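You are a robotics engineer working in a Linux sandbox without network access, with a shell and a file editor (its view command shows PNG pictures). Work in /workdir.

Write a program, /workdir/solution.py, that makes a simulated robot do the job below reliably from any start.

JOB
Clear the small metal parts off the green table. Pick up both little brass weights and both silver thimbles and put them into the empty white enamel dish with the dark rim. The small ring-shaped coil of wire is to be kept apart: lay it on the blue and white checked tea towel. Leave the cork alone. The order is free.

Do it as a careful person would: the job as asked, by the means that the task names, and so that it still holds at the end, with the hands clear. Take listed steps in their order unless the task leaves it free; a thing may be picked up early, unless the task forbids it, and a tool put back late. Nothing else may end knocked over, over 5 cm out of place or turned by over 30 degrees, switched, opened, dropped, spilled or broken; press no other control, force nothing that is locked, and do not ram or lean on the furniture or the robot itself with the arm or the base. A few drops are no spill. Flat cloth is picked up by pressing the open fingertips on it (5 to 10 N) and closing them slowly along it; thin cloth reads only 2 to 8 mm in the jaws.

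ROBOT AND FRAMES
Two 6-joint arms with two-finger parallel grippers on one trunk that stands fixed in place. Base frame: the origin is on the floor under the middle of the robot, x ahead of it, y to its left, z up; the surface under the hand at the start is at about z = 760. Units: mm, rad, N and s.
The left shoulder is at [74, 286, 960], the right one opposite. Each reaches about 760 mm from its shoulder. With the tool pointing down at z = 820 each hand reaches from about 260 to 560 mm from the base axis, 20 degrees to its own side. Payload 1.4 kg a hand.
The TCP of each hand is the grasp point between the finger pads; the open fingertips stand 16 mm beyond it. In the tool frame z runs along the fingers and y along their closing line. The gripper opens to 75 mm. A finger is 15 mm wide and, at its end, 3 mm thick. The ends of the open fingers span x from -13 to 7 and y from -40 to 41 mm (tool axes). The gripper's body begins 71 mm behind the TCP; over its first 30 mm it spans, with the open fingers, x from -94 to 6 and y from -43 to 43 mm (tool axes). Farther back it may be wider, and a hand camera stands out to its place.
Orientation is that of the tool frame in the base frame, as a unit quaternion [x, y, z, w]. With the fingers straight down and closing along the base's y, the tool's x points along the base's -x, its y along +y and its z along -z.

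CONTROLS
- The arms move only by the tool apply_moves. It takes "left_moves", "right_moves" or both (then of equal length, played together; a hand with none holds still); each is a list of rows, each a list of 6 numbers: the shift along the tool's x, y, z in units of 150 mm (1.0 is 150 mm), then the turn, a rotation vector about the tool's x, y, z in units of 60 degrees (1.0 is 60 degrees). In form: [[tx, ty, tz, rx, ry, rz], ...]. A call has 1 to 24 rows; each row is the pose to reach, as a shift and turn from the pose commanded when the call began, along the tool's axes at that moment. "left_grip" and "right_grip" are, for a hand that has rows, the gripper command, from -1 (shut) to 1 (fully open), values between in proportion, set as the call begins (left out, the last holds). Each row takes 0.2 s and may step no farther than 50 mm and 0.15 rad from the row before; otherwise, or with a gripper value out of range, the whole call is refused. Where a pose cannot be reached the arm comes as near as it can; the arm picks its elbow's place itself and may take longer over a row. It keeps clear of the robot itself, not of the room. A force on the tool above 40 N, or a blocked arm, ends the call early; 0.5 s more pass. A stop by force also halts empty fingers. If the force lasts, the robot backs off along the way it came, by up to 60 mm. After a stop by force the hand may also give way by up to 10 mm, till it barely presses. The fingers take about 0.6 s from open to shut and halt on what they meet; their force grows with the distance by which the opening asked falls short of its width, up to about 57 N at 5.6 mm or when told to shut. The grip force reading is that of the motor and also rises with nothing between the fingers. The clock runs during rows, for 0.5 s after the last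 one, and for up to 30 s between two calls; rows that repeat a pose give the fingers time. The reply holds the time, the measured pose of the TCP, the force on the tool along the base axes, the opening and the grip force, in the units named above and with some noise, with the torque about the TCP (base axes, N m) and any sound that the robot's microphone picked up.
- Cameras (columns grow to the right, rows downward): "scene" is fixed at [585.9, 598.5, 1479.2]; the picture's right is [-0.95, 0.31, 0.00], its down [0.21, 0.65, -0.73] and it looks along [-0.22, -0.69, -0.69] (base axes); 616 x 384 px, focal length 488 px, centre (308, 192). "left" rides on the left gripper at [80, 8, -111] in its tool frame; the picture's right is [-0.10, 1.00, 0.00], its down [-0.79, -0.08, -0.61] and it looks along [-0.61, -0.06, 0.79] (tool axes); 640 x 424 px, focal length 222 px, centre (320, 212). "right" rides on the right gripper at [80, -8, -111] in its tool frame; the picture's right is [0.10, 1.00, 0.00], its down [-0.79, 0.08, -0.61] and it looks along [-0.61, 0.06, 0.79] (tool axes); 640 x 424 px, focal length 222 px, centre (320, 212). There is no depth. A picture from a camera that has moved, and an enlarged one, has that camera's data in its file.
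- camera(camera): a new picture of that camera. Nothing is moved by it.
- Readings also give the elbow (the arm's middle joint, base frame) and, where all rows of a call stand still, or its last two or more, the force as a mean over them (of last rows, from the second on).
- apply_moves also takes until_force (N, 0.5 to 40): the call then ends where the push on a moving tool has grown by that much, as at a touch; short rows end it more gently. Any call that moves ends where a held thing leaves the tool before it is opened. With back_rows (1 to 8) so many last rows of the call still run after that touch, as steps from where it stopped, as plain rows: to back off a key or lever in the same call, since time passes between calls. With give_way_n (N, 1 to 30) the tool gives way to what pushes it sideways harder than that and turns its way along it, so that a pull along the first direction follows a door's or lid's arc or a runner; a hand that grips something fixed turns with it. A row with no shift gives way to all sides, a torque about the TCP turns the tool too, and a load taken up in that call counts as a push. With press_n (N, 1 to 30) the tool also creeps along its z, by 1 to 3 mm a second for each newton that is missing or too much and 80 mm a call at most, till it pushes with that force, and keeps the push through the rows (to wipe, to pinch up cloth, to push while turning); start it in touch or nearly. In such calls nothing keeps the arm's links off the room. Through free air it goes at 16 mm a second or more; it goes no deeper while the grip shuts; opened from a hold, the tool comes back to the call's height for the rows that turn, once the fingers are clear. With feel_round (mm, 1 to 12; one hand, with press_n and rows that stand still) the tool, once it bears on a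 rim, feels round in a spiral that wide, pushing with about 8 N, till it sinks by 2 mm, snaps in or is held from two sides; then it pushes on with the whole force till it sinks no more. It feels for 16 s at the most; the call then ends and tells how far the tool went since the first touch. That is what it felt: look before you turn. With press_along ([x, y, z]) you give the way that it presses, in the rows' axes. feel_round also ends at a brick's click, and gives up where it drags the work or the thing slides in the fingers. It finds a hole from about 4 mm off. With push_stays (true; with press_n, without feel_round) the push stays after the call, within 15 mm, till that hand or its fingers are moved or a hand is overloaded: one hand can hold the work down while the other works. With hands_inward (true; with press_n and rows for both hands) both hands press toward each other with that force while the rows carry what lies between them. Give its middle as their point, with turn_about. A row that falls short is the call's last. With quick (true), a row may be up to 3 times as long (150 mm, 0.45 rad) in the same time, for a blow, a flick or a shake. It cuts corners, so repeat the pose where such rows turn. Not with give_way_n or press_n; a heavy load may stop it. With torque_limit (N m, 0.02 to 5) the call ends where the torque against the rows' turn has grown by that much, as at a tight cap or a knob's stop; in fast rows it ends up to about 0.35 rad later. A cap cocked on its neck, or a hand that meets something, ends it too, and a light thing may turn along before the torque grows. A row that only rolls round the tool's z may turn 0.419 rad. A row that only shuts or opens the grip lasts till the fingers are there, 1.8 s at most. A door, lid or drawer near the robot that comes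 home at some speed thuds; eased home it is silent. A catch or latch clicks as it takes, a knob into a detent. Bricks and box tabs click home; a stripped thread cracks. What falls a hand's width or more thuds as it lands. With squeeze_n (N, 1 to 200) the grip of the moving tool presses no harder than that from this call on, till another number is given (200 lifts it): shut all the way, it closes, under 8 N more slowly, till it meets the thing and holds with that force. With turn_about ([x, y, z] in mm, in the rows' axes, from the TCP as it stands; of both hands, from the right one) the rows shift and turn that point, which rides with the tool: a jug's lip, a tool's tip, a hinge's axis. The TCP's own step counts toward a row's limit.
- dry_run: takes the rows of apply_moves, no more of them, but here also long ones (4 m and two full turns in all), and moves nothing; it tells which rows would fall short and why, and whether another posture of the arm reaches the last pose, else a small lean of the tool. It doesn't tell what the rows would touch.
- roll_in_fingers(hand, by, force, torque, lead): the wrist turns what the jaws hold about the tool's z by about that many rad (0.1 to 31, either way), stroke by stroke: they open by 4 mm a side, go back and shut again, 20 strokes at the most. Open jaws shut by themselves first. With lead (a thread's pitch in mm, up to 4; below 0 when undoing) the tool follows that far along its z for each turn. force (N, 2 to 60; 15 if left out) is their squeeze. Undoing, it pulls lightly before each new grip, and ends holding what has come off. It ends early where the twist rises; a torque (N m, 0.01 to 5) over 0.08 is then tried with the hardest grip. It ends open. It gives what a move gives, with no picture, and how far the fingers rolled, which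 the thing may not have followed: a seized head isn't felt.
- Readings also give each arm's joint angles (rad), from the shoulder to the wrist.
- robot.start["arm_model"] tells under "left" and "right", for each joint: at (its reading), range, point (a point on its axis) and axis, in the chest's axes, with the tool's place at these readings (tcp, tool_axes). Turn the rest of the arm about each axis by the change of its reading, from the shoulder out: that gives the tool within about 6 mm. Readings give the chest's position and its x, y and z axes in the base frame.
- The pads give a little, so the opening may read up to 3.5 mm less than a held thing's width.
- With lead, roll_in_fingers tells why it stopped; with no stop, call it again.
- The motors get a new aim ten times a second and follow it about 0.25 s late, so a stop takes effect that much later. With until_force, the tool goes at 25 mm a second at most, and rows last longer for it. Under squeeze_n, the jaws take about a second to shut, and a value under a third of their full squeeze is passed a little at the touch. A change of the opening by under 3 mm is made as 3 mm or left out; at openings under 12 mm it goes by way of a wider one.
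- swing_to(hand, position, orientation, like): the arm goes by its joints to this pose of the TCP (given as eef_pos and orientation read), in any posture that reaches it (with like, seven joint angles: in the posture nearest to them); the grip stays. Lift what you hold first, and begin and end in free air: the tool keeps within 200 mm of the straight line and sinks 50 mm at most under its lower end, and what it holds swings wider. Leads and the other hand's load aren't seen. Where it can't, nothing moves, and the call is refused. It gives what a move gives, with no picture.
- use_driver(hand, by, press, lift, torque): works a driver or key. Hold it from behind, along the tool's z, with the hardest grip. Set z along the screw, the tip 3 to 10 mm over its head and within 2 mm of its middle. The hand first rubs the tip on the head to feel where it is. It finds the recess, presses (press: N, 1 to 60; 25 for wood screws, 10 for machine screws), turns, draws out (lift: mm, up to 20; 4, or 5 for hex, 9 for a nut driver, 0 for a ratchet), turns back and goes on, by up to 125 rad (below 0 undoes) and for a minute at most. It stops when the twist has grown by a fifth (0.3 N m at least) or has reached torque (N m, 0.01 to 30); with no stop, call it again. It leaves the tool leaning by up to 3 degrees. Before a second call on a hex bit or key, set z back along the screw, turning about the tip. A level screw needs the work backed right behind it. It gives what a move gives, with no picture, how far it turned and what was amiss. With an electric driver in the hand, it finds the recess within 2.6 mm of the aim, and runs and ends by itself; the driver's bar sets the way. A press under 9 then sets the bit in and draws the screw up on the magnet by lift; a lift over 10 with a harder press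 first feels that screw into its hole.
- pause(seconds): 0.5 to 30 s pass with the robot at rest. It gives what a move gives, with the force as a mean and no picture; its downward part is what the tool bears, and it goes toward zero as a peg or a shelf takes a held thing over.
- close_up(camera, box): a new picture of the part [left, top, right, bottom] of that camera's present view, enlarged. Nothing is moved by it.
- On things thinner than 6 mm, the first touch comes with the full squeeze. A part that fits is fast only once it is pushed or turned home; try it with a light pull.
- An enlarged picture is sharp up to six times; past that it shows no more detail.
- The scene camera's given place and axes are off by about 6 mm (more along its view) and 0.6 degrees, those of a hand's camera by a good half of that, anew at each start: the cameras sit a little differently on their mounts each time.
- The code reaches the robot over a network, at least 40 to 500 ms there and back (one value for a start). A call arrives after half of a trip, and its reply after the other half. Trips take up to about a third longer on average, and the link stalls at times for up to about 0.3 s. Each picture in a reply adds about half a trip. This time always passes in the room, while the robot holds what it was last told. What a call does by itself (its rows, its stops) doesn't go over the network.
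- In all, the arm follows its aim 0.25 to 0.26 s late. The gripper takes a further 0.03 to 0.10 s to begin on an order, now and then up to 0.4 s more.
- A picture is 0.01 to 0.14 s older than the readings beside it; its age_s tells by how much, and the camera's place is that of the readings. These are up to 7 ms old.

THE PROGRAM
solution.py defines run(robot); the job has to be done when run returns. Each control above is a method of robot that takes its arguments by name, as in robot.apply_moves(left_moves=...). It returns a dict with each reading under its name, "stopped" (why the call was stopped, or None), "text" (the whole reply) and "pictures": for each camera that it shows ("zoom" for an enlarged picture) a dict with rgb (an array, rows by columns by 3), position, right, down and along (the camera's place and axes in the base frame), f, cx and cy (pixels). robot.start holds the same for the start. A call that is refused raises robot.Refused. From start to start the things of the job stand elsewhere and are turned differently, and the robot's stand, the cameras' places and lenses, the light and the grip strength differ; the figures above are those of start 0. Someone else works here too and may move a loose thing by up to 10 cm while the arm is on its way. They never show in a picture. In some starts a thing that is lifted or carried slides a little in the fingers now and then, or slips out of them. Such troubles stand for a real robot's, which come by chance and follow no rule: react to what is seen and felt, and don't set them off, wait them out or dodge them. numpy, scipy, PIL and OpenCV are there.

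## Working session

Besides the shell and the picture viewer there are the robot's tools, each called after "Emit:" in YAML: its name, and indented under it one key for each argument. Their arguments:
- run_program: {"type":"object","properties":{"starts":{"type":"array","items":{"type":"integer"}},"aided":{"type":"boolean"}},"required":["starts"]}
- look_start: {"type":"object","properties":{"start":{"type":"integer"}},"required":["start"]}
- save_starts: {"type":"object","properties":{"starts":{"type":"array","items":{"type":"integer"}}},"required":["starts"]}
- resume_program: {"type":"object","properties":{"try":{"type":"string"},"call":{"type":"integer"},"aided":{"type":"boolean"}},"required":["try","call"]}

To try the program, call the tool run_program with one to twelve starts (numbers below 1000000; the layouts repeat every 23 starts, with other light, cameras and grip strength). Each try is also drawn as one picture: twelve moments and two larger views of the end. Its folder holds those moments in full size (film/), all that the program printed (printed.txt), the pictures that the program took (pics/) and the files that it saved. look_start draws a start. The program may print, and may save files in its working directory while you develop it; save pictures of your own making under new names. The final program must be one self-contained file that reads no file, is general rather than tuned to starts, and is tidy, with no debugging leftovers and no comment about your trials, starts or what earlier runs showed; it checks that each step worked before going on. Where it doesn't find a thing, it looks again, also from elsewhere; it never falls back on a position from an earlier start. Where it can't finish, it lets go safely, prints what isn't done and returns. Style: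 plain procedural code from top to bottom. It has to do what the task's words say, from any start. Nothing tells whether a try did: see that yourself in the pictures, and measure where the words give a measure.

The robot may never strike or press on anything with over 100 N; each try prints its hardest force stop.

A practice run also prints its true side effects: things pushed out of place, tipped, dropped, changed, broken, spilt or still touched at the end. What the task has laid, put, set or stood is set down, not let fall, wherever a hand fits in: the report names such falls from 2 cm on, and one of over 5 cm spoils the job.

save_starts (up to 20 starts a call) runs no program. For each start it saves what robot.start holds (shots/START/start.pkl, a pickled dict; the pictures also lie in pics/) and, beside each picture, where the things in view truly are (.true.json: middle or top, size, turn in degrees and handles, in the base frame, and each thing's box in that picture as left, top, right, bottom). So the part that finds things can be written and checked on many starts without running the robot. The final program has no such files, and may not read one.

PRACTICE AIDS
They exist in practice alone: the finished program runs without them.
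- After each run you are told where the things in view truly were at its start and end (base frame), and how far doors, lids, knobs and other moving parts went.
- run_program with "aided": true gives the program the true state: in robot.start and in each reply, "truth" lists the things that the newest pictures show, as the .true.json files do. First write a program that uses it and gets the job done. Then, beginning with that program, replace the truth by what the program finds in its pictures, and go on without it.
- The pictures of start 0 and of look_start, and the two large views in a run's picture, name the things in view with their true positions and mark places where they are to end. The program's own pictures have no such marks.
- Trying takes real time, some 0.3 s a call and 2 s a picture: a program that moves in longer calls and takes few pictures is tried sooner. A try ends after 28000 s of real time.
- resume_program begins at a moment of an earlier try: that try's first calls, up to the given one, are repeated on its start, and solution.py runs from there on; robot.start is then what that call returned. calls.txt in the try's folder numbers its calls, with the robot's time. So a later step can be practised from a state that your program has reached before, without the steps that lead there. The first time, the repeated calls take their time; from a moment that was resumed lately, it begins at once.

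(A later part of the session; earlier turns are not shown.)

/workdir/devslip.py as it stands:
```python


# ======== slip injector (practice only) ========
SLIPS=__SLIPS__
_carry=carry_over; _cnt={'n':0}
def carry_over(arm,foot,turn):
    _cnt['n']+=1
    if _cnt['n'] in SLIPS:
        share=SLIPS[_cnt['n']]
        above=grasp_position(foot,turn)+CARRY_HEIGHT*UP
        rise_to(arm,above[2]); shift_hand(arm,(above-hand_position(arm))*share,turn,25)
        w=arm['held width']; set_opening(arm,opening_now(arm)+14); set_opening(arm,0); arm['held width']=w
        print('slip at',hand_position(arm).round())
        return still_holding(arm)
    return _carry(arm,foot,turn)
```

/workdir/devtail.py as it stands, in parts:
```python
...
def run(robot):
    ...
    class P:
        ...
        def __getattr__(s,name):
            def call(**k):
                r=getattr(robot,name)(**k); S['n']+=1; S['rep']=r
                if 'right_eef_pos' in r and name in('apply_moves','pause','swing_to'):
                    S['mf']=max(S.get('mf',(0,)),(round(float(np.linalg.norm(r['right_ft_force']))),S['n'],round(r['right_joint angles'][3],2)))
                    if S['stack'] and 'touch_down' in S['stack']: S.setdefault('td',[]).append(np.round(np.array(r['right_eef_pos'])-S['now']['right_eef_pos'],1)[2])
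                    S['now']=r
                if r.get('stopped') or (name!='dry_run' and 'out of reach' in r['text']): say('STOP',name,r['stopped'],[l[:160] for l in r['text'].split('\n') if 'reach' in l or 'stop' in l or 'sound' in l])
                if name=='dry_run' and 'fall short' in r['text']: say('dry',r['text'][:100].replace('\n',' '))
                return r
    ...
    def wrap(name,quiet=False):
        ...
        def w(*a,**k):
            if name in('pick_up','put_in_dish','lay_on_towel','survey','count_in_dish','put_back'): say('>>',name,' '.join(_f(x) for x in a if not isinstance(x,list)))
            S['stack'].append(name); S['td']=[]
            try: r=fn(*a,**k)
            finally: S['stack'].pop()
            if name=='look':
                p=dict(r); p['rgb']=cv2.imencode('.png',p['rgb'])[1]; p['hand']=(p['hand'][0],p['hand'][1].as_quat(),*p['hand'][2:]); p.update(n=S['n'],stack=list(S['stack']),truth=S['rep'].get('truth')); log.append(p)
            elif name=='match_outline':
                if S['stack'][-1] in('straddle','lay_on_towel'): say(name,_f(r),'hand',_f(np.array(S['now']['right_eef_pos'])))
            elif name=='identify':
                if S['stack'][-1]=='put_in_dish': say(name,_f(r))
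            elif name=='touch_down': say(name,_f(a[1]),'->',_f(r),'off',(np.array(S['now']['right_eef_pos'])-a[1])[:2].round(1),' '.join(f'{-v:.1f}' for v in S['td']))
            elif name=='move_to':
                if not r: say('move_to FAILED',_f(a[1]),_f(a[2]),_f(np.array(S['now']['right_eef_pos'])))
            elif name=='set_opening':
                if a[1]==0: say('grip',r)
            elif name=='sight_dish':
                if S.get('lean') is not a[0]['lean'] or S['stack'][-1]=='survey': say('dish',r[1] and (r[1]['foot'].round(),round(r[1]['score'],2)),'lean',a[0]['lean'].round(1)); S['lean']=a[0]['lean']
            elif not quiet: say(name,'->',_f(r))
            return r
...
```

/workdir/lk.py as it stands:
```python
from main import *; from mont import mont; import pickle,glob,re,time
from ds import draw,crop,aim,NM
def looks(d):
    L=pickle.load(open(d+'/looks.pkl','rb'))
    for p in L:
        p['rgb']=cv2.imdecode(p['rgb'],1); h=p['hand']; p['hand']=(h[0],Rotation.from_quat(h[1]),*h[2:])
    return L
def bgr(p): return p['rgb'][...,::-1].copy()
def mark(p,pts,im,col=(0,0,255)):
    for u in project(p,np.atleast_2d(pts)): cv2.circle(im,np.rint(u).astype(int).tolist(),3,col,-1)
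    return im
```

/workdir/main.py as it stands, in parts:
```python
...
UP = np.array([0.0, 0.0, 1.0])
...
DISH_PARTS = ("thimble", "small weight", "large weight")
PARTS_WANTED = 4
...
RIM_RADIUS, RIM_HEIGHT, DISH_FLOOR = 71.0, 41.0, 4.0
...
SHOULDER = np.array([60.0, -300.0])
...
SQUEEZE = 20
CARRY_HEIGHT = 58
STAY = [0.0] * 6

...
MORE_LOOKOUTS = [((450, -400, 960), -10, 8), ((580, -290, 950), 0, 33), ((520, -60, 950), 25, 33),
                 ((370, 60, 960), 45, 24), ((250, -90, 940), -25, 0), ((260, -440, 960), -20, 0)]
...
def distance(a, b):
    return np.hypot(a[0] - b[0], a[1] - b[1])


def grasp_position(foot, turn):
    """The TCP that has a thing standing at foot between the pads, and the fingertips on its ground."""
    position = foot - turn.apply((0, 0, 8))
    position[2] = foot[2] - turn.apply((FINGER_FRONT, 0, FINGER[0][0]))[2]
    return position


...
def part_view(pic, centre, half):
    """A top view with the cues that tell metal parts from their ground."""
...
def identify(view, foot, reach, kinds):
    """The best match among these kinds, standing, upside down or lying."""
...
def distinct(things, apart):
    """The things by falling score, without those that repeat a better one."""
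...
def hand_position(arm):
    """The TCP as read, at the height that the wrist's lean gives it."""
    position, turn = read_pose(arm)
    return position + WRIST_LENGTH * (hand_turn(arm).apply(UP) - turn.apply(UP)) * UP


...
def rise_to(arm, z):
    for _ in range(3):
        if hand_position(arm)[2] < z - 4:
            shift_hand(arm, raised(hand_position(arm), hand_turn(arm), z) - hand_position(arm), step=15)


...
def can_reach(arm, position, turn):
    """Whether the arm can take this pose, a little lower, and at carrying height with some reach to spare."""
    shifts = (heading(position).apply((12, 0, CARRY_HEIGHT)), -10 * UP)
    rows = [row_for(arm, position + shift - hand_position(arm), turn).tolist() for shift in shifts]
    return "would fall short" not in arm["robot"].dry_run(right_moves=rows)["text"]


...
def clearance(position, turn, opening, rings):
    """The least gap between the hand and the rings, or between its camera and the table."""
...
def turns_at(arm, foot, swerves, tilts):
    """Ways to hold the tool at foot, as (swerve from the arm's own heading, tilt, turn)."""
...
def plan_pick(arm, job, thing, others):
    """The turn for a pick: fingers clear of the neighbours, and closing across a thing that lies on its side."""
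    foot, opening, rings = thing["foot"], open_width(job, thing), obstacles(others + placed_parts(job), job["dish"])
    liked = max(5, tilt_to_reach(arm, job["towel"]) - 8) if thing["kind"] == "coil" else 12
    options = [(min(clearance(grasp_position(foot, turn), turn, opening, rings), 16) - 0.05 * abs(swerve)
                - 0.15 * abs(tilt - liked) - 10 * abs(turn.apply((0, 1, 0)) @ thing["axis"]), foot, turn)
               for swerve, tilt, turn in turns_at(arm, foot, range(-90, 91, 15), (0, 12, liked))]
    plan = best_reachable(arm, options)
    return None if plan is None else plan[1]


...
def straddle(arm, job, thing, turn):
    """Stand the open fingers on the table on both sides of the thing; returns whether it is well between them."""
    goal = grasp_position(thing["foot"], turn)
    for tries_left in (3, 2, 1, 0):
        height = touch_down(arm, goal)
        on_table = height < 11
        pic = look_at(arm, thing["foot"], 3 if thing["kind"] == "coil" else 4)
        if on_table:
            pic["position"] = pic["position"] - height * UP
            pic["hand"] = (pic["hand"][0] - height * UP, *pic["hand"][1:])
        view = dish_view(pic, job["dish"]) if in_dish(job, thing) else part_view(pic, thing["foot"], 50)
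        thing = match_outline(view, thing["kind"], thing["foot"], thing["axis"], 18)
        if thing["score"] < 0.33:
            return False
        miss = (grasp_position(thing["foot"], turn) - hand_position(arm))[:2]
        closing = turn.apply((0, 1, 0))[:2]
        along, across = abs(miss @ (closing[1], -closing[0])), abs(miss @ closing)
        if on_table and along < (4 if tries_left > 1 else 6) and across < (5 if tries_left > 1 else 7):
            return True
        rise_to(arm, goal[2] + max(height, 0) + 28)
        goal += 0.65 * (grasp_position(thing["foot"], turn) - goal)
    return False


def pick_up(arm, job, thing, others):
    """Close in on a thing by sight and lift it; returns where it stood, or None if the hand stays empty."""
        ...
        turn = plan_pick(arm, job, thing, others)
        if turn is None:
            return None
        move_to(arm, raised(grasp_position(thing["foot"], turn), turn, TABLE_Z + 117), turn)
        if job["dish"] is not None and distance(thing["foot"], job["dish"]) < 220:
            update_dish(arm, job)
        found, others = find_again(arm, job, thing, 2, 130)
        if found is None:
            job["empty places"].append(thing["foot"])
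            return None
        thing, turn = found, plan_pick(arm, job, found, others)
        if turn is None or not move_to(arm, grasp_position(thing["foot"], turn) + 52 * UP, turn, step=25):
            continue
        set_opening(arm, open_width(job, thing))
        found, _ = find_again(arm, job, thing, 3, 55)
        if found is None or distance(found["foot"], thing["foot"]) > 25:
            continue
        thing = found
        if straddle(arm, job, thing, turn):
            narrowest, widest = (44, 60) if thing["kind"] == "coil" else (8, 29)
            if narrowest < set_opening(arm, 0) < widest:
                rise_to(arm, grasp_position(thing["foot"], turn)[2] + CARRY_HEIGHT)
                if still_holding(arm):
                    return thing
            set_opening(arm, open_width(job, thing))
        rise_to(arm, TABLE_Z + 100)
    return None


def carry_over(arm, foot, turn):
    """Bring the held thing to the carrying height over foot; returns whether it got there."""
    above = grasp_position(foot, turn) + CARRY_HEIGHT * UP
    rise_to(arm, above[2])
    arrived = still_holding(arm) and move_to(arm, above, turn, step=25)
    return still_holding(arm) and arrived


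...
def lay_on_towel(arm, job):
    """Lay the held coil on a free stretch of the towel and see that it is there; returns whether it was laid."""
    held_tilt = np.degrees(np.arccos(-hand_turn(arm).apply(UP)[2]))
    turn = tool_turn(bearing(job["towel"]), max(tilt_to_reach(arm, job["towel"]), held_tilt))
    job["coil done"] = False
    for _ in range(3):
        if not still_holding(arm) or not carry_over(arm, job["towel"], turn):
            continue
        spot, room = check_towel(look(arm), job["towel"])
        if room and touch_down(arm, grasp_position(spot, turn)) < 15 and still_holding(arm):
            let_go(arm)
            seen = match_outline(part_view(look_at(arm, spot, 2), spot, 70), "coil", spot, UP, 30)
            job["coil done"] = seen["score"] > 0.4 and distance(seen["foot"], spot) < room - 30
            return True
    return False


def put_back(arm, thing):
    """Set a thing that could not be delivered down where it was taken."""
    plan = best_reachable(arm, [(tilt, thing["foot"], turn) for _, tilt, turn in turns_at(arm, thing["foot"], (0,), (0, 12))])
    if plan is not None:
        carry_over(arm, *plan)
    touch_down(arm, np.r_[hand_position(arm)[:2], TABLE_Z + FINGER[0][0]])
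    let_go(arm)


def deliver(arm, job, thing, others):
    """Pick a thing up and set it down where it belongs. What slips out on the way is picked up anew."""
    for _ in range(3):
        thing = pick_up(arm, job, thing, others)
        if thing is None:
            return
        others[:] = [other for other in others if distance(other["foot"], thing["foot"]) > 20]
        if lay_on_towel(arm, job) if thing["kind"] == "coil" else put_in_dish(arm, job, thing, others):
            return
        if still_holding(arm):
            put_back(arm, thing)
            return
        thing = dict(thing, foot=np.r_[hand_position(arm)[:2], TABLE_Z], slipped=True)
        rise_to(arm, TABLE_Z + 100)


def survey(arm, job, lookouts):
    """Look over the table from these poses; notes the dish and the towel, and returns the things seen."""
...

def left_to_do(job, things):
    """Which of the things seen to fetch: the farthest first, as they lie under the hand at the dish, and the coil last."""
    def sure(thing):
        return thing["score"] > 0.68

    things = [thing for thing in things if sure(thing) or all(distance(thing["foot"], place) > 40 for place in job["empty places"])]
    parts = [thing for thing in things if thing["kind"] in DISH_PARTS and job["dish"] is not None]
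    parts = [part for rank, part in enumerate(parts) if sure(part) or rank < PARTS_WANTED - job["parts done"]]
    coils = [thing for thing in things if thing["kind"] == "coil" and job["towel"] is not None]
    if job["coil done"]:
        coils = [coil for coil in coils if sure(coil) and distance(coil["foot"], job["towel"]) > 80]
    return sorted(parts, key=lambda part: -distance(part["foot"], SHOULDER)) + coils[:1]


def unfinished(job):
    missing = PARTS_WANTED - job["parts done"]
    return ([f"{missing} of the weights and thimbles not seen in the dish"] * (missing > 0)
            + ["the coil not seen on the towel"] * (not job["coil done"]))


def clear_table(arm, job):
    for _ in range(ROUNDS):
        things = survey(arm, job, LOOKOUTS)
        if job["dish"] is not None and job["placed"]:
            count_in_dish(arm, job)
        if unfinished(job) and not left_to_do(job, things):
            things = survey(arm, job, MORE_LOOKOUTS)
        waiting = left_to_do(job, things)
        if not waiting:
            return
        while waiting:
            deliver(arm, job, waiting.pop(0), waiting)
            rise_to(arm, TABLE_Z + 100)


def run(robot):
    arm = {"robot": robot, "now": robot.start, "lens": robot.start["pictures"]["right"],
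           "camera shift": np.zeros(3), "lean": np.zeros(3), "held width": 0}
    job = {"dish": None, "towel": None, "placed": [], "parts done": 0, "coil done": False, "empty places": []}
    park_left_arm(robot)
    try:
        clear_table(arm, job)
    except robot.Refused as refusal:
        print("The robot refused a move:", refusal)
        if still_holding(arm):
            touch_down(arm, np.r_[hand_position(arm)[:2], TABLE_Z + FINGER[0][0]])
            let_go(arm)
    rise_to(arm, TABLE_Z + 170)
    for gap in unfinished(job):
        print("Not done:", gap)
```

Emit:
run_program:
  starts: [57,47]
  aided: true

```text
start 57: the program ran to its end; ended at 43 s after 25 calls; force stops 0; side effects: none; picture: runs/021_start57/film.png
truly, at the start (base frame, mm): coil of wire middle [375.0, -132.0, 765.0], turned -176.0 degrees; tea towel middle [449.0, 209.0, 761.0], its own corners [[325.0, 445.0, 761.0], [276.0, 25.0, 761.0], [567.0, -18.0, 767.0], [618.0, 399.0, 761.0]], 100% lying open; thimble middle [240.0, -108.0, 770.0], turned 15.0 degrees; nut dish middle [602.0, -205.0, 781.0], turned -177.0 degrees; thimble middle [420.0, -288.0, 770.0], turned -66.0 degrees; fifty gram weight middle [310.0, -186.0, 773.0], turned -138.0 degrees; twenty gram weight middle [339.0, -35.0, 770.0], turned 66.0 degrees; coffee cup middle [525.0, -459.0, 790.0], turned -120.0 degrees; saucer middle [530.0, -450.0, 769.0], turned -103.0 degrees; coffee pot middle [678.0, -350.0, 810.0], turned -10.0 degrees
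truly, at the end (base frame, mm): coil of wire middle [375.0, -132.0, 765.0], turned -176.0 degrees; tea towel middle [449.0, 209.0, 761.0], its own corners [[325.0, 445.0, 761.0], [276.0, 25.0, 761.0], [567.0, -18.0, 767.0], [618.0, 399.0, 761.0]], 100% lying open; thimble middle [240.0, -108.0, 770.0], turned 15.0 degrees; nut dish middle [601.0, -200.0, 781.0], turned -168.0 degrees; thimble middle [420.0, -288.0, 770.0], turned -66.0 degrees; fifty gram weight middle [310.0, -186.0, 773.0], turned -138.0 degrees; twenty gram weight middle [339.0, -35.0, 770.0], turned 66.0 degrees; cork middle [730.0, -100.0, 777.0], turned -90.0 degrees; coffee pot middle [678.0, -350.0, 810.0], turned -10.0 degrees; coffee pot middle [808.0, -220.0, 816.0], turned 10.0 degrees; coffee cup middle [525.0, -459.0, 790.0], turned -120.0 degrees; saucer middle [530.0, -450.0, 769.0], turned -103.0 degrees
[]
Not done: 4 of the weights and thimbles not seen in the dish
Not done: the coil not seen on the towel

start 47: the program ran to its end; ended at 41 s after 25 calls; force stops 0; side effects: none; picture: runs/021_start47/film.png
truly, at the start (base frame, mm): coil of wire middle [362.0, -89.0, 765.0], turned 80.0 degrees; tea towel middle [449.0, 209.0, 761.0], its own corners [[325.0, 445.0, 761.0], [276.0, 25.0, 761.0], [567.0, -18.0, 767.0], [618.0, 399.0, 761.0]], 100% lying open; thimble middle [270.0, -276.0, 770.0], turned 39.0 degrees; nut dish middle [580.0, -171.0, 781.0], turned -5.0 degrees; thimble middle [388.0, -261.0, 770.0], turned -46.0 degrees; fifty gram weight middle [299.0, -72.0, 773.0], turned -95.0 degrees; twenty gram weight middle [349.0, -212.0, 770.0], turned 134.0 degrees; coffee cup middle [525.0, -459.0, 790.0], turned -120.0 degrees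; saucer middle [530.0, -450.0, 769.0], turned -103.0 degrees; coffee pot middle [678.0, -350.0, 810.0], turned -10.0 degrees
truly, at the end (base frame, mm): coil of wire middle [362.0, -89.0, 765.0], turned 80.0 degrees; tea towel middle [449.0, 209.0, 761.0], its own corners [[325.0, 445.0, 761.0], [276.0, 25.0, 761.0], [567.0, -18.0, 767.0], [618.0, 399.0, 761.0]], 100% lying open; thimble middle [270.0, -276.0, 770.0], turned 39.0 degrees; nut dish middle [580.0, -171.0, 781.0], turned -5.0 degrees; thimble middle [388.0, -261.0, 770.0], turned -46.0 degrees; fifty gram weight middle [299.0, -72.0, 773.0], turned -95.0 degrees; twenty gram weight middle [349.0, -212.0, 770.0], turned 134.0 degrees; cork middle [730.0, -100.0, 777.0], turned -90.0 degrees; coffee pot middle [808.0, -220.0, 816.0], turned 10.0 degrees; coffee pot middle [678.0, -350.0, 810.0], turned -10.0 degrees; coffee cup middle [525.0, -459.0, 790.0], turned -120.0 degrees; saucer middle [530.0, -450.0, 769.0], turned -103.0 degrees
[]
Not done: 4 of the weights and thimbles not seen in the dish
Not done: the coil not seen on the towel
```

```bash
cd /workdir && tail -n 7 runs/021_start57/notes.txt runs/021_start47/notes.txt | cut -c1-200; python - <<'E'
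from lk import *
ims=[]
for d in ('runs/021_start57','runs/021_start47'):
    for p in looks(d)[-2:]:
        ims.append(cv2.resize(bgr(p),(640,424)))
        v=part_view(p,np.array([730,-100,760.]),55)
        f=identify(v,np.array([730,-100,760.]),20,('cork',)); g=identify(v,np.array([730,-100,760.]),20,DISH_PARTS)
        print(p['hand'][0].round(),f,g)
cv2.imwrite('my/s1.png',np.vstack([np.hstack(ims[:2]),np.hstack(ims[2:])]))
E
```

```text
==> runs/021_start57/notes.txt <==
 #12 dish (array([ 611., -212.,  746.]), 0.67) lean [ 1.  -2.8  0. ]
 #12 find_towel -> [(353,82,760) 73.94]
#14 survey -> [<large weight (310,-190) 0.98> <small weight (337,-41) 0.88> <thimble (240,-114) 0.85> <coil (373,-139) 0.76> <thimble (418,-288) 0.74> <thimble (659,113) 0.55 ax[0. 1. 0.]> <large weig
#16 plan_pick -> Y17T60
#19 find_again -> [None [<cork (738,-102) 1.02>]]
#23 find_again -> [<small weight (756,-89) 0.62 ax[ 0.6 -0.8  0. ]> []]
#25 END clock 43.1 cpu 14 max force (13, 20, 0.8)

==> runs/021_start47/notes.txt <==
 #12 dish None lean [0.5 0.9 0. ]
 #12 find_towel -> [(342,86,760) 67.31]
#14 survey -> [<large weight (295,-67) 1.00> <small weight (345,-205) 0.88> <thimble (382,-253) 0.76> <coil (356,-87) 0.76> <large weight (717,-98) 0.46 ax[-0.6  0.8  0. ]> <thimble (280,36) 0.45 ax[1
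#16 plan_pick -> Y17T56
#19 find_again -> [None [<cork (735,-98) 1.03>]]
#23 find_again -> [<large weight (728,-97) 0.68 ax[ 0.6 -0.8  0. ]> []]
#25 END clock 41.0 cpu 16 max force (17, 21, 0.79)
[ 655. -121.  878.] {'kind': 'cork', 'foot': array([ 741.5, -100. ,  760. ]), 'axis': array([0.95105652, 0.30901699, 0.        ]), 'score': 0.8038822517272601} {'kind': 'large weight', 'foot': array([ 737.5, -102. ,  760. ]), 'axis': array([0., 0., 1.]), 'score': 0.6444068436296085}
[ 722. -103.  833.] {'kind': 'cork', 'foot': array([742., -99., 760.]), 'axis': array([0.95105652, 0.30901699, 0.        ]), 'score': 0.4312914472776532} {'kind': 'small weight', 'foot': array([750., -94., 760.]), 'axis': array([ 0.58778525, -0.80901699,  0.        ]), 'score': 0.6272248406319757}
[ 664. -120.  876.] {'kind': 'cork', 'foot': array([732.5, -98.5, 760. ]), 'axis': array([0., 0., 1.]), 'score': 0.7392643389488013} {'kind': 'large weight', 'foot': array([733. , -98.5, 760. ]), 'axis': array([0., 0., 1.]), 'score': 0.588208658282765}
[ 725. -103.  833.] {'kind': 'cork', 'foot': array([737. , -95.5, 760. ]), 'axis': array([0.95105652, 0.30901699, 0.        ]), 'score': 0.576191187982817} {'kind': 'large weight', 'foot': array([729.5, -96.5, 760. ]), 'axis': array([ 0.58778525, -0.80901699,  0.        ]), 'score': 0.6377483257667916}
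```

View /workdir/my/s1.png

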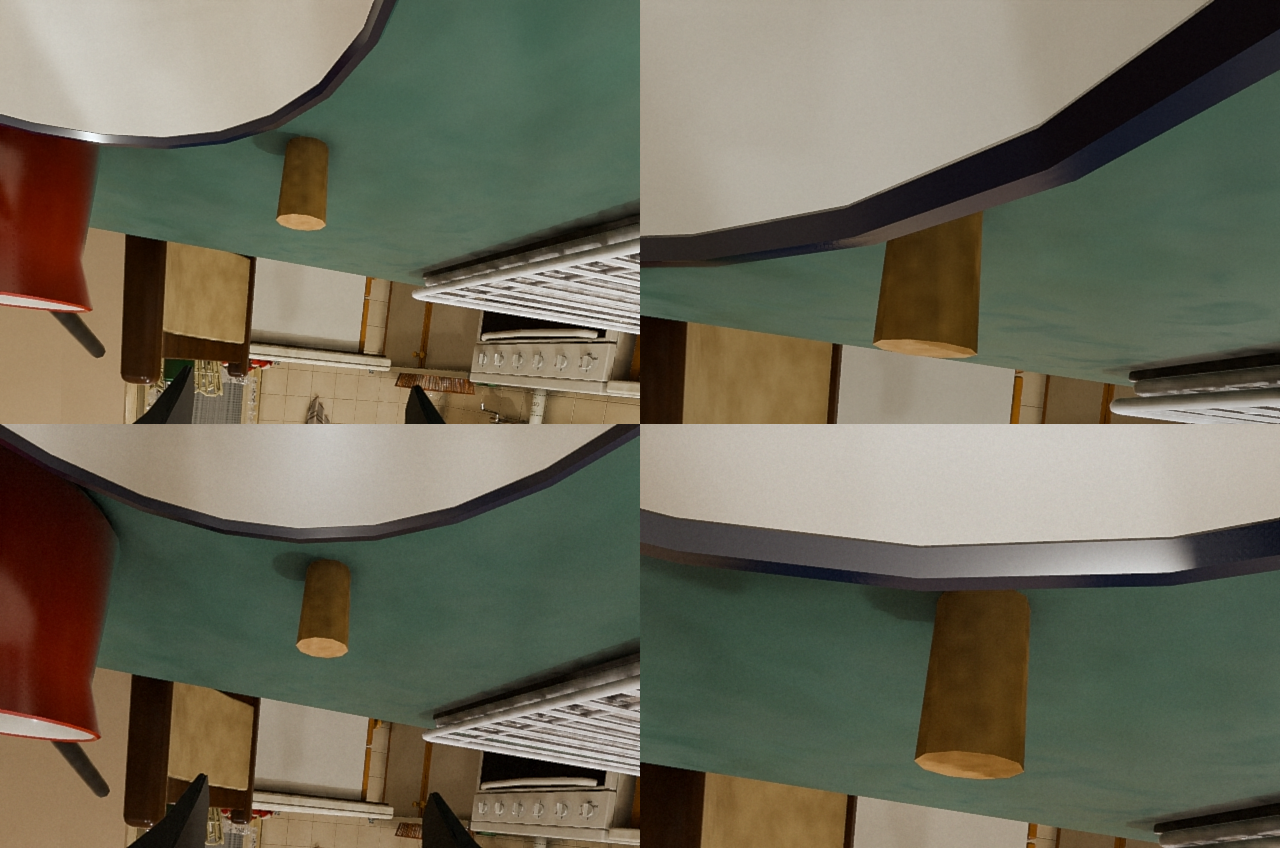

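```bash
cd /workdir && python - <<'E'
s=open('main.py').read()
def rep(a,b,n=1):
    global s
    assert s.count(a)==n,(a,s.count(a))
    s=s.replace(a,b)
rep('CARRY_HEIGHT = 58\n','LOW_CARRY, HIGH_CARRY = 32, 58\n')
rep('(12, 0, CARRY_HEIGHT)','(12, 0, HIGH_CARRY)')
rep('''                rise_to(arm, grasp_position(thing["foot"], turn)[2] + CARRY_HEIGHT)
''','''                rise_to(arm, grasp_position(thing["foot"], turn)[2] + LOW_CARRY)
''')
rep('''def carry_over(arm, foot, turn):
    """Bring the held thing to the carrying height over foot; returns whether it got there."""
    above = grasp_position(foot, turn) + CARRY_HEIGHT * UP
''','''def carry_over(arm, job, foot, turn):
    """Carry the held thing to just over foot, low unless the dish is on the way; returns whether it got there."""
    way = np.linspace(hand_position(arm), foot, 20)
    by_dish = job["dish"] is not None and distance(way.T, job["dish"]).min() < RIM_RADIUS + 50
    above = grasp_position(foot, turn) + (HIGH_CARRY if by_dish else LOW_CARRY) * UP
''')
rep('carry_over(arm, foot, turn):\n            continue','carry_over(arm, job, foot, turn):\n            continue')
rep('carry_over(arm, job["towel"], turn)','carry_over(arm, job, job["towel"], turn)')
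rep('def put_back(arm, thing):','def put_back(arm, job, thing):')
rep('carry_over(arm, *plan)','carry_over(arm, job, *plan)')
rep('put_back(arm, thing)','put_back(arm, job, thing)')
rep('''        if thing["score"] < 0.33:
            return False
''','''        if thing["score"] < 0.33:
            return on_table  # the dish's wall can hide a part; the grip then has to tell
''')
rep('''    options = [(min(clearance(grasp_position(foot, turn), turn, opening, rings), 16) - 0.05 * abs(swerve)
                - 0.15 * abs(tilt - liked) - 10 * abs(turn.apply((0, 1, 0)) @ thing["axis"]), foot, turn)
               for swerve, tilt, turn in turns_at(arm, foot, range(-90, 91, 15), (0, 12, liked))]
''','''    options = []
    for swerve, tilt, turn in turns_at(arm, foot, range(-90, 91, 15), (0, 12, liked)):
        room = clearance(grasp_position(foot, turn), turn, opening, rings)
        lengthwise = abs(turn.apply((0, 1, 0)) @ thing["axis"])
        merit = min(3 * room, room, 16) - 0.05 * abs(swerve) - 0.15 * abs(tilt - liked) - 10 * lengthwise
        options.append((merit, foot, turn))
''')
a=s.index('def left_to_do'); b=s.index('def unfinished')
s=s[:a]+'''def beyond_doubt(thing):
    return thing["score"] > (0.76 if "weight" in thing["kind"] else 0.68)


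def left_to_do(job, things, least_score):
    """The things to fetch: the farthest parts first, as they lie under the hand at the dish, and the coil last."""
    things = [thing for thing in things if beyond_doubt(thing) or (
        thing["score"] > least_score and all(distance(thing["foot"], place) > 40 for place in job["empty places"]))]
    parts = [thing for thing in things if thing["kind"] in DISH_PARTS and job["dish"] is not None]
    parts = [part for rank, part in enumerate(parts) if beyond_doubt(part) or rank < PARTS_WANTED - job["parts done"]]
    coils = [thing for thing in things if thing["kind"] == "coil" and job["towel"] is not None]
    if job["coil done"]:
        coils = [coil for coil in coils if beyond_doubt(coil) and distance(coil["foot"], job["towel"]) > 100]
    return sorted(parts, key=lambda part: -distance(part["foot"], SHOULDER)) + coils[:1]


'''+s[b:]
rep('''        if unfinished(job) and not left_to_do(job, things):
            things = survey(arm, job, MORE_LOOKOUTS)
        waiting = left_to_do(job, things)
''','''        waiting = left_to_do(job, things, 0.6)
        if unfinished(job) and not waiting:
            waiting = left_to_do(job, distinct(things + survey(arm, job, MORE_LOOKOUTS), 25), 0.45)
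''')
open('main.py','w').write(s)
d=open('devtail.py').read()
d=d.replace("S.setdefault('td',[]).append(np.round(np.array(r['right_eef_pos'])-S['now']['right_eef_pos'],1)[2])","S.setdefault('td',[]).append(np.array(r['right_eef_pos']))")
d=d.replace("' '.join(f'{-v:.1f}' for v in S['td'])","' '.join('%.0f,%.0f,%.0f'%tuple(v-a[1]) for v in S['td'][-5:])")
open('devtail.py','w').write(d)
d=open('devslip.py').read()
d=d.replace('carry_over(arm,foot,turn)','carry_over(arm,job,foot,turn)').replace('_carry(arm,foot,turn)','_carry(arm,job,foot,turn)').replace('CARRY_HEIGHT*UP','(HIGH_CARRY if arm["held width"]<40 else LOW_CARRY)*UP')
open('devslip.py','w').write(d)
E
cat > devmore.py <<'E'


LOOKOUTS = LOOKOUTS + MORE_LOOKOUTS + LOOKOUTS[:1]
def clear_table(arm, job):
    survey(arm, job, LOOKOUTS)
E
cat main.py devmore.py devtail.py > solution.py; python -c "import solution"
```

```text
(no output)
```

Emit:
run_program:
  starts: [57,53]
  aided: true

```text
start 57: the program ran to its end; ended at 97 s after 49 calls; force stops 0; side effects: none; picture: runs/022_start57/film.png
truly, at the start (base frame, mm): coil of wire middle [375.0, -132.0, 765.0], turned -176.0 degrees; tea towel middle [449.0, 209.0, 761.0], its own corners [[325.0, 445.0, 761.0], [276.0, 25.0, 761.0], [567.0, -18.0, 767.0], [618.0, 399.0, 761.0]], 100% lying open; thimble middle [240.0, -108.0, 770.0], turned 15.0 degrees; nut dish middle [602.0, -205.0, 781.0], turned -177.0 degrees; thimble middle [420.0, -288.0, 770.0], turned -66.0 degrees; fifty gram weight middle [310.0, -186.0, 773.0], turned -138.0 degrees; twenty gram weight middle [339.0, -35.0, 770.0], turned 66.0 degrees; coffee cup middle [525.0, -459.0, 790.0], turned -120.0 degrees; saucer middle [530.0, -450.0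, 769.0], turned -103.0 degrees; coffee pot middle [678.0, -350.0, 810.0], turned -10.0 degrees
truly, at the end (base frame, mm): coil of wire middle [375.0, -132.0, 765.0], turned -176.0 degrees; tea towel middle [449.0, 209.0, 761.0], its own corners [[325.0, 445.0, 761.0], [276.0, 25.0, 761.0], [567.0, -18.0, 767.0], [618.0, 399.0, 761.0]], 100% lying open; thimble middle [240.0, -108.0, 770.0], turned 15.0 degrees; nut dish middle [602.0, -205.0, 781.0], turned -177.0 degrees; thimble middle [420.0, -288.0, 770.0], turned -66.0 degrees; fifty gram weight middle [310.0, -186.0, 773.0], turned -138.0 degrees; twenty gram weight middle [339.0, -35.0, 770.0], turned 66.0 degrees; coffee pot middle [678.0, -350.0, 810.0], turned -10.0 degrees; cork middle [730.0, -100.0, 777.0], turned -90.0 degrees; coffee pot middle [808.0, -220.0, 816.0], turned 10.0 degrees; coffee cup middle [525.0, -459.0, 790.0], turned -120.0 degrees; saucer middle [530.0, -450.0, 769.0], turned -103.0 degrees
Not done: 4 of the weights and thimbles not seen in the dish
Not done: the coil not seen on the towel

start 53: the program ran to its end; ended at 82 s after 48 calls; force stops 0; side effects: none; picture: runs/022_start53/film.png
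truly, at the start (base frame, mm): coil of wire middle [468.0, -5.0, 765.0], turned 95.0 degrees; tea towel middle [499.0, 259.0, 761.0], its own corners [[375.0, 495.0, 761.0], [326.0, 75.0, 761.0], [617.0, 32.0, 767.0], [668.0, 449.0, 761.0]], 100% lying open; thimble middle [417.0, -161.0, 770.0], turned 135.0 degrees; nut dish middle [650.0, -124.0, 781.0], turned -7.0 degrees; thimble middle [483.0, -246.0, 770.0], turned -76.0 degrees; fifty gram weight middle [310.0, -155.0, 773.0], turned 6.0 degrees; twenty gram weight middle [284.0, -121.0, 770.0], turned 50.0 degrees; coffee cup middle [575.0, -409.0, 790.0], turned -120.0 degrees; saucer middle [580.0, -400.0, 769.0], turned -103.0 degrees; coffee pot middle [728.0, -300.0, 810.0], turned -10.0 degrees; coffee cup middle [575.0, -549.0, 790.0], turned -120.0 degrees; saucer middle [580.0, -540.0, 769.0], turned -98.0 degrees
truly, at the end (base frame, mm): coil of wire middle [468.0, -5.0, 765.0], turned 95.0 degrees; tea towel middle [499.0, 259.0, 761.0], its own corners [[375.0, 495.0, 761.0], [326.0, 75.0, 761.0], [617.0, 32.0, 767.0], [668.0, 449.0, 761.0]], 100% lying open; thimble middle [417.0, -161.0, 770.0], turned 135.0 degrees; nut dish middle [650.0, -124.0, 781.0], turned -7.0 degrees; thimble middle [483.0, -246.0, 770.0], turned -76.0 degrees; fifty gram weight middle [310.0, -155.0, 773.0], turned 6.0 degrees; twenty gram weight middle [284.0, -121.0, 770.0], turned 50.0 degrees; coffee pot middle [728.0, -300.0, 810.0], turned -10.0 degrees; coffee cup middle [575.0, -409.0, 790.0], turned -120.0 degrees; saucer middle [580.0, -400.0, 769.0], turned -103.0 degrees; coffee pot middle [858.0, -170.0, 816.0], turned 10.0 degrees; cork middle [780.0, -50.0, 777.0], turned -90.0 degrees; coffee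 cup middle [575.0, -549.0, 790.0], turned -120.0 degrees; saucer middle [580.0, -540.0, 769.0], turned -98.0 degrees
Not done: 4 of the weights and thimbles not seen in the dish
Not done: the coil not seen on the towel
```

```bash
cd /workdir && cut -c1-900 runs/022_start57/notes.txt runs/022_start53/notes.txt | grep -v camera_shift
```

```text
#1 >> survey  
 #6 dish (array([ 604., -207.,  762.]), 1.0) lean [ 1.  -2.8  0. ]
 #6 find_towel -> [(414,53,760) 52.73]
 #12 dish (array([ 612., -211.,  746.]), 0.67) lean [ 1.  -2.8  0. ]
 #12 find_towel -> [(355,85,760) 74.54]
 #16 dish None lean [ 1.  -2.8  0. ]
 #16 find_towel -> [(363,95,760) 85.00]
 #20 dish (array([ 596., -208.,  761.]), 1.0) lean [ 1.  -2.8  0. ]
 #20 find_towel -> [None 0]
 #25 dish (array([ 602., -205.,  760.]), 0.89) lean [ 1.  -2.8  0. ]
 #25 find_towel -> [None 0]
 #29 dish (array([ 604., -206.,  758.]), 0.72) lean [ 1.  -2.8  0. ]
 #29 find_towel -> [None 0]
 #33 dish None lean [ 1.  -2.8  0. ]
 #33 find_towel -> [(371,100,760) 83.09]
 #38 dish None lean [ 1.  -2.8  0. ]
 #38 find_towel -> [(367,91,760) 85.00]
 #42 dish (array([ 584., -209.,  765.]), 0.72) lean [ 1.  -2.8  0. ]
 #42 find_towel -> [None 0]
 #47 dish (array([ 599., -206.,  762.]), 1.0) lean [ 1.  -2.8  0. ]
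 #47 find_towel -> [(402,61,760) 58.74]
#49 survey -> [<cork (732,-102) 1.01> <large weight (311,-190) 0.96> <small weight (339,-40) 0.91> <thimble (240,-113) 0.83> <thimble (414,-285) 0.81> <coil (363,-142) 0.79> <thimble (531,-656) 0.59 ax[-0.6 -0.8  0. ]> <thimble (659,113) 0.55 ax[0. 1. 0.]> <small weight (747,-384) 0.55 ax[-0.3 -1.   0. ]> <thimble (325,365) 0.50 ax[1. 0. 0.]> <thimble (214,428) 0.49 ax[1.  0.3 0. ]> <thimble (558,-11) 0.46 ax[0.3 1.  0. ]> <thimble (600,93) 0.46 ax[0. 1. 0.]> <thimble (278,24) 0.46 ax[1. 0. 0.]> <thimble (528,-496) 0.46 ax[-0.6 -0.8  0. ]>]
#49 END clock 91.2 cpu 54 max force (13, 28, 1.11)
#1 >> survey  
 #6 dish (array([ 650., -117.,  762.]), 1.0) lean [0.1 0.1 0. ]
 #6 find_towel -> [(430,129,760) 70.51]
 #12 dish None lean [0.1 0.1 0. ]
 #12 find_towel -> [(396,185,760) 65.32]
 #16 dish None lean [0.1 0.1 0. ]
 #16 find_towel -> [(418,149,760) 79.94]
 #20 dish (array([ 640., -121.,  760.]), 1.0) lean [0.1 0.1 0. ]
 #20 find_towel -> [None 0]
 #24 dish (array([ 645., -126.,  759.]), 1.0) lean [0.1 0.1 0. ]
 #24 find_towel -> [None 0]
 #28 dish (array([ 652., -119.,  764.]), 1.0) lean [0.1 0.1 0. ]
 #28 find_towel -> [(434,161,760) 64.79]
 #32 dish (array([ 656., -109.,  761.]), 0.72) lean [0.1 0.1 0. ]
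 #32 find_towel -> [(418,154,760) 85.00]
 #36 dish None lean [0.1 0.1 0. ]
 #36 find_towel -> [(407,157,760) 85.00]
 #41 dish (array([ 634., -112.,  763.]), 1.0) lean [0.1 0.1 0. ]
 #41 find_towel -> [None 0]
 #46 dish (array([ 645., -119.,  763.]), 1.0) lean [0.1 0.1 0. ]
 #46 find_towel -> [(427,126,760) 69.73]
#48 survey -> [<large weight (311,-151) 1.00> <small weight (285,-118) 0.99> <cork (772,-49) 0.93> <thimble (406,-155) 0.84> <thimble (487,-245) 0.83> <coil (466,-11) 0.82> <thimble (637,173) 0.55 ax[-0. -1.  0.]> <thimble (607,171) 0.55 ax[-0. -1.  0.]> <thimble (598,-459) 0.50 ax[-0.6 -0.8  0. ]> <thimble (336,83) 0.49 ax[1. 0. 0.]> <thimble (328,150) 0.48 ax[ 1.  -0.3  0. ]> <thimble (580,-436) 0.45 ax[-0.3 -1.   0. ]>]
#48 END clock 77.9 cpu 45 max force (12, 44, 1.06)
```

```bash
cd /workdir && python - <<'E'
s=open('main.py').read()
def rep(a,b,n=1):
    global s
    assert s.count(a)==n,(a,s.count(a))
    s=s.replace(a,b)
rep('''            job["empty places"].append(thing["foot"])
''','')
rep('''        thing = pick_up(arm, job, thing, others)
        if thing is None:
            return
''','''        sought, thing = thing, pick_up(arm, job, thing, others)
        if thing is None:
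            job["misses"].append(sought["foot"])
            return
''')
rep('"empty places": []','"misses": []')
rep('''def left_to_do(job, things, least_score):''','''def worth_a_try(job, thing):
    """A poor match counts only near where something went missing, and a doubtful one is tried just twice."""
    gaps = np.array([distance(thing["foot"], place) for place in job["misses"]])
    return beyond_doubt(thing) or ((thing["score"] > 0.6 or (gaps < 160).any()) and (gaps < 40).sum() < 2)


def left_to_do(job, things):''')
rep('''    things = [thing for thing in things if beyond_doubt(thing) or (
        thing["score"] > least_score and all(distance(thing["foot"], place) > 40 for place in job["empty places"]))]
''','''    things = [thing for thing in things if worth_a_try(job, thing)]
''')
rep('left_to_do(job, things, 0.6)','left_to_do(job, things)')
rep('left_to_do(job, distinct(things + survey(arm, job, MORE_LOOKOUTS), 25), 0.45)','left_to_do(job, survey(arm, job, MORE_LOOKOUTS))')
open('main.py','w').write(s)
E
cat main.py devtail.py > solution.py; python -c "import solution"
```

```text
(no output)
```

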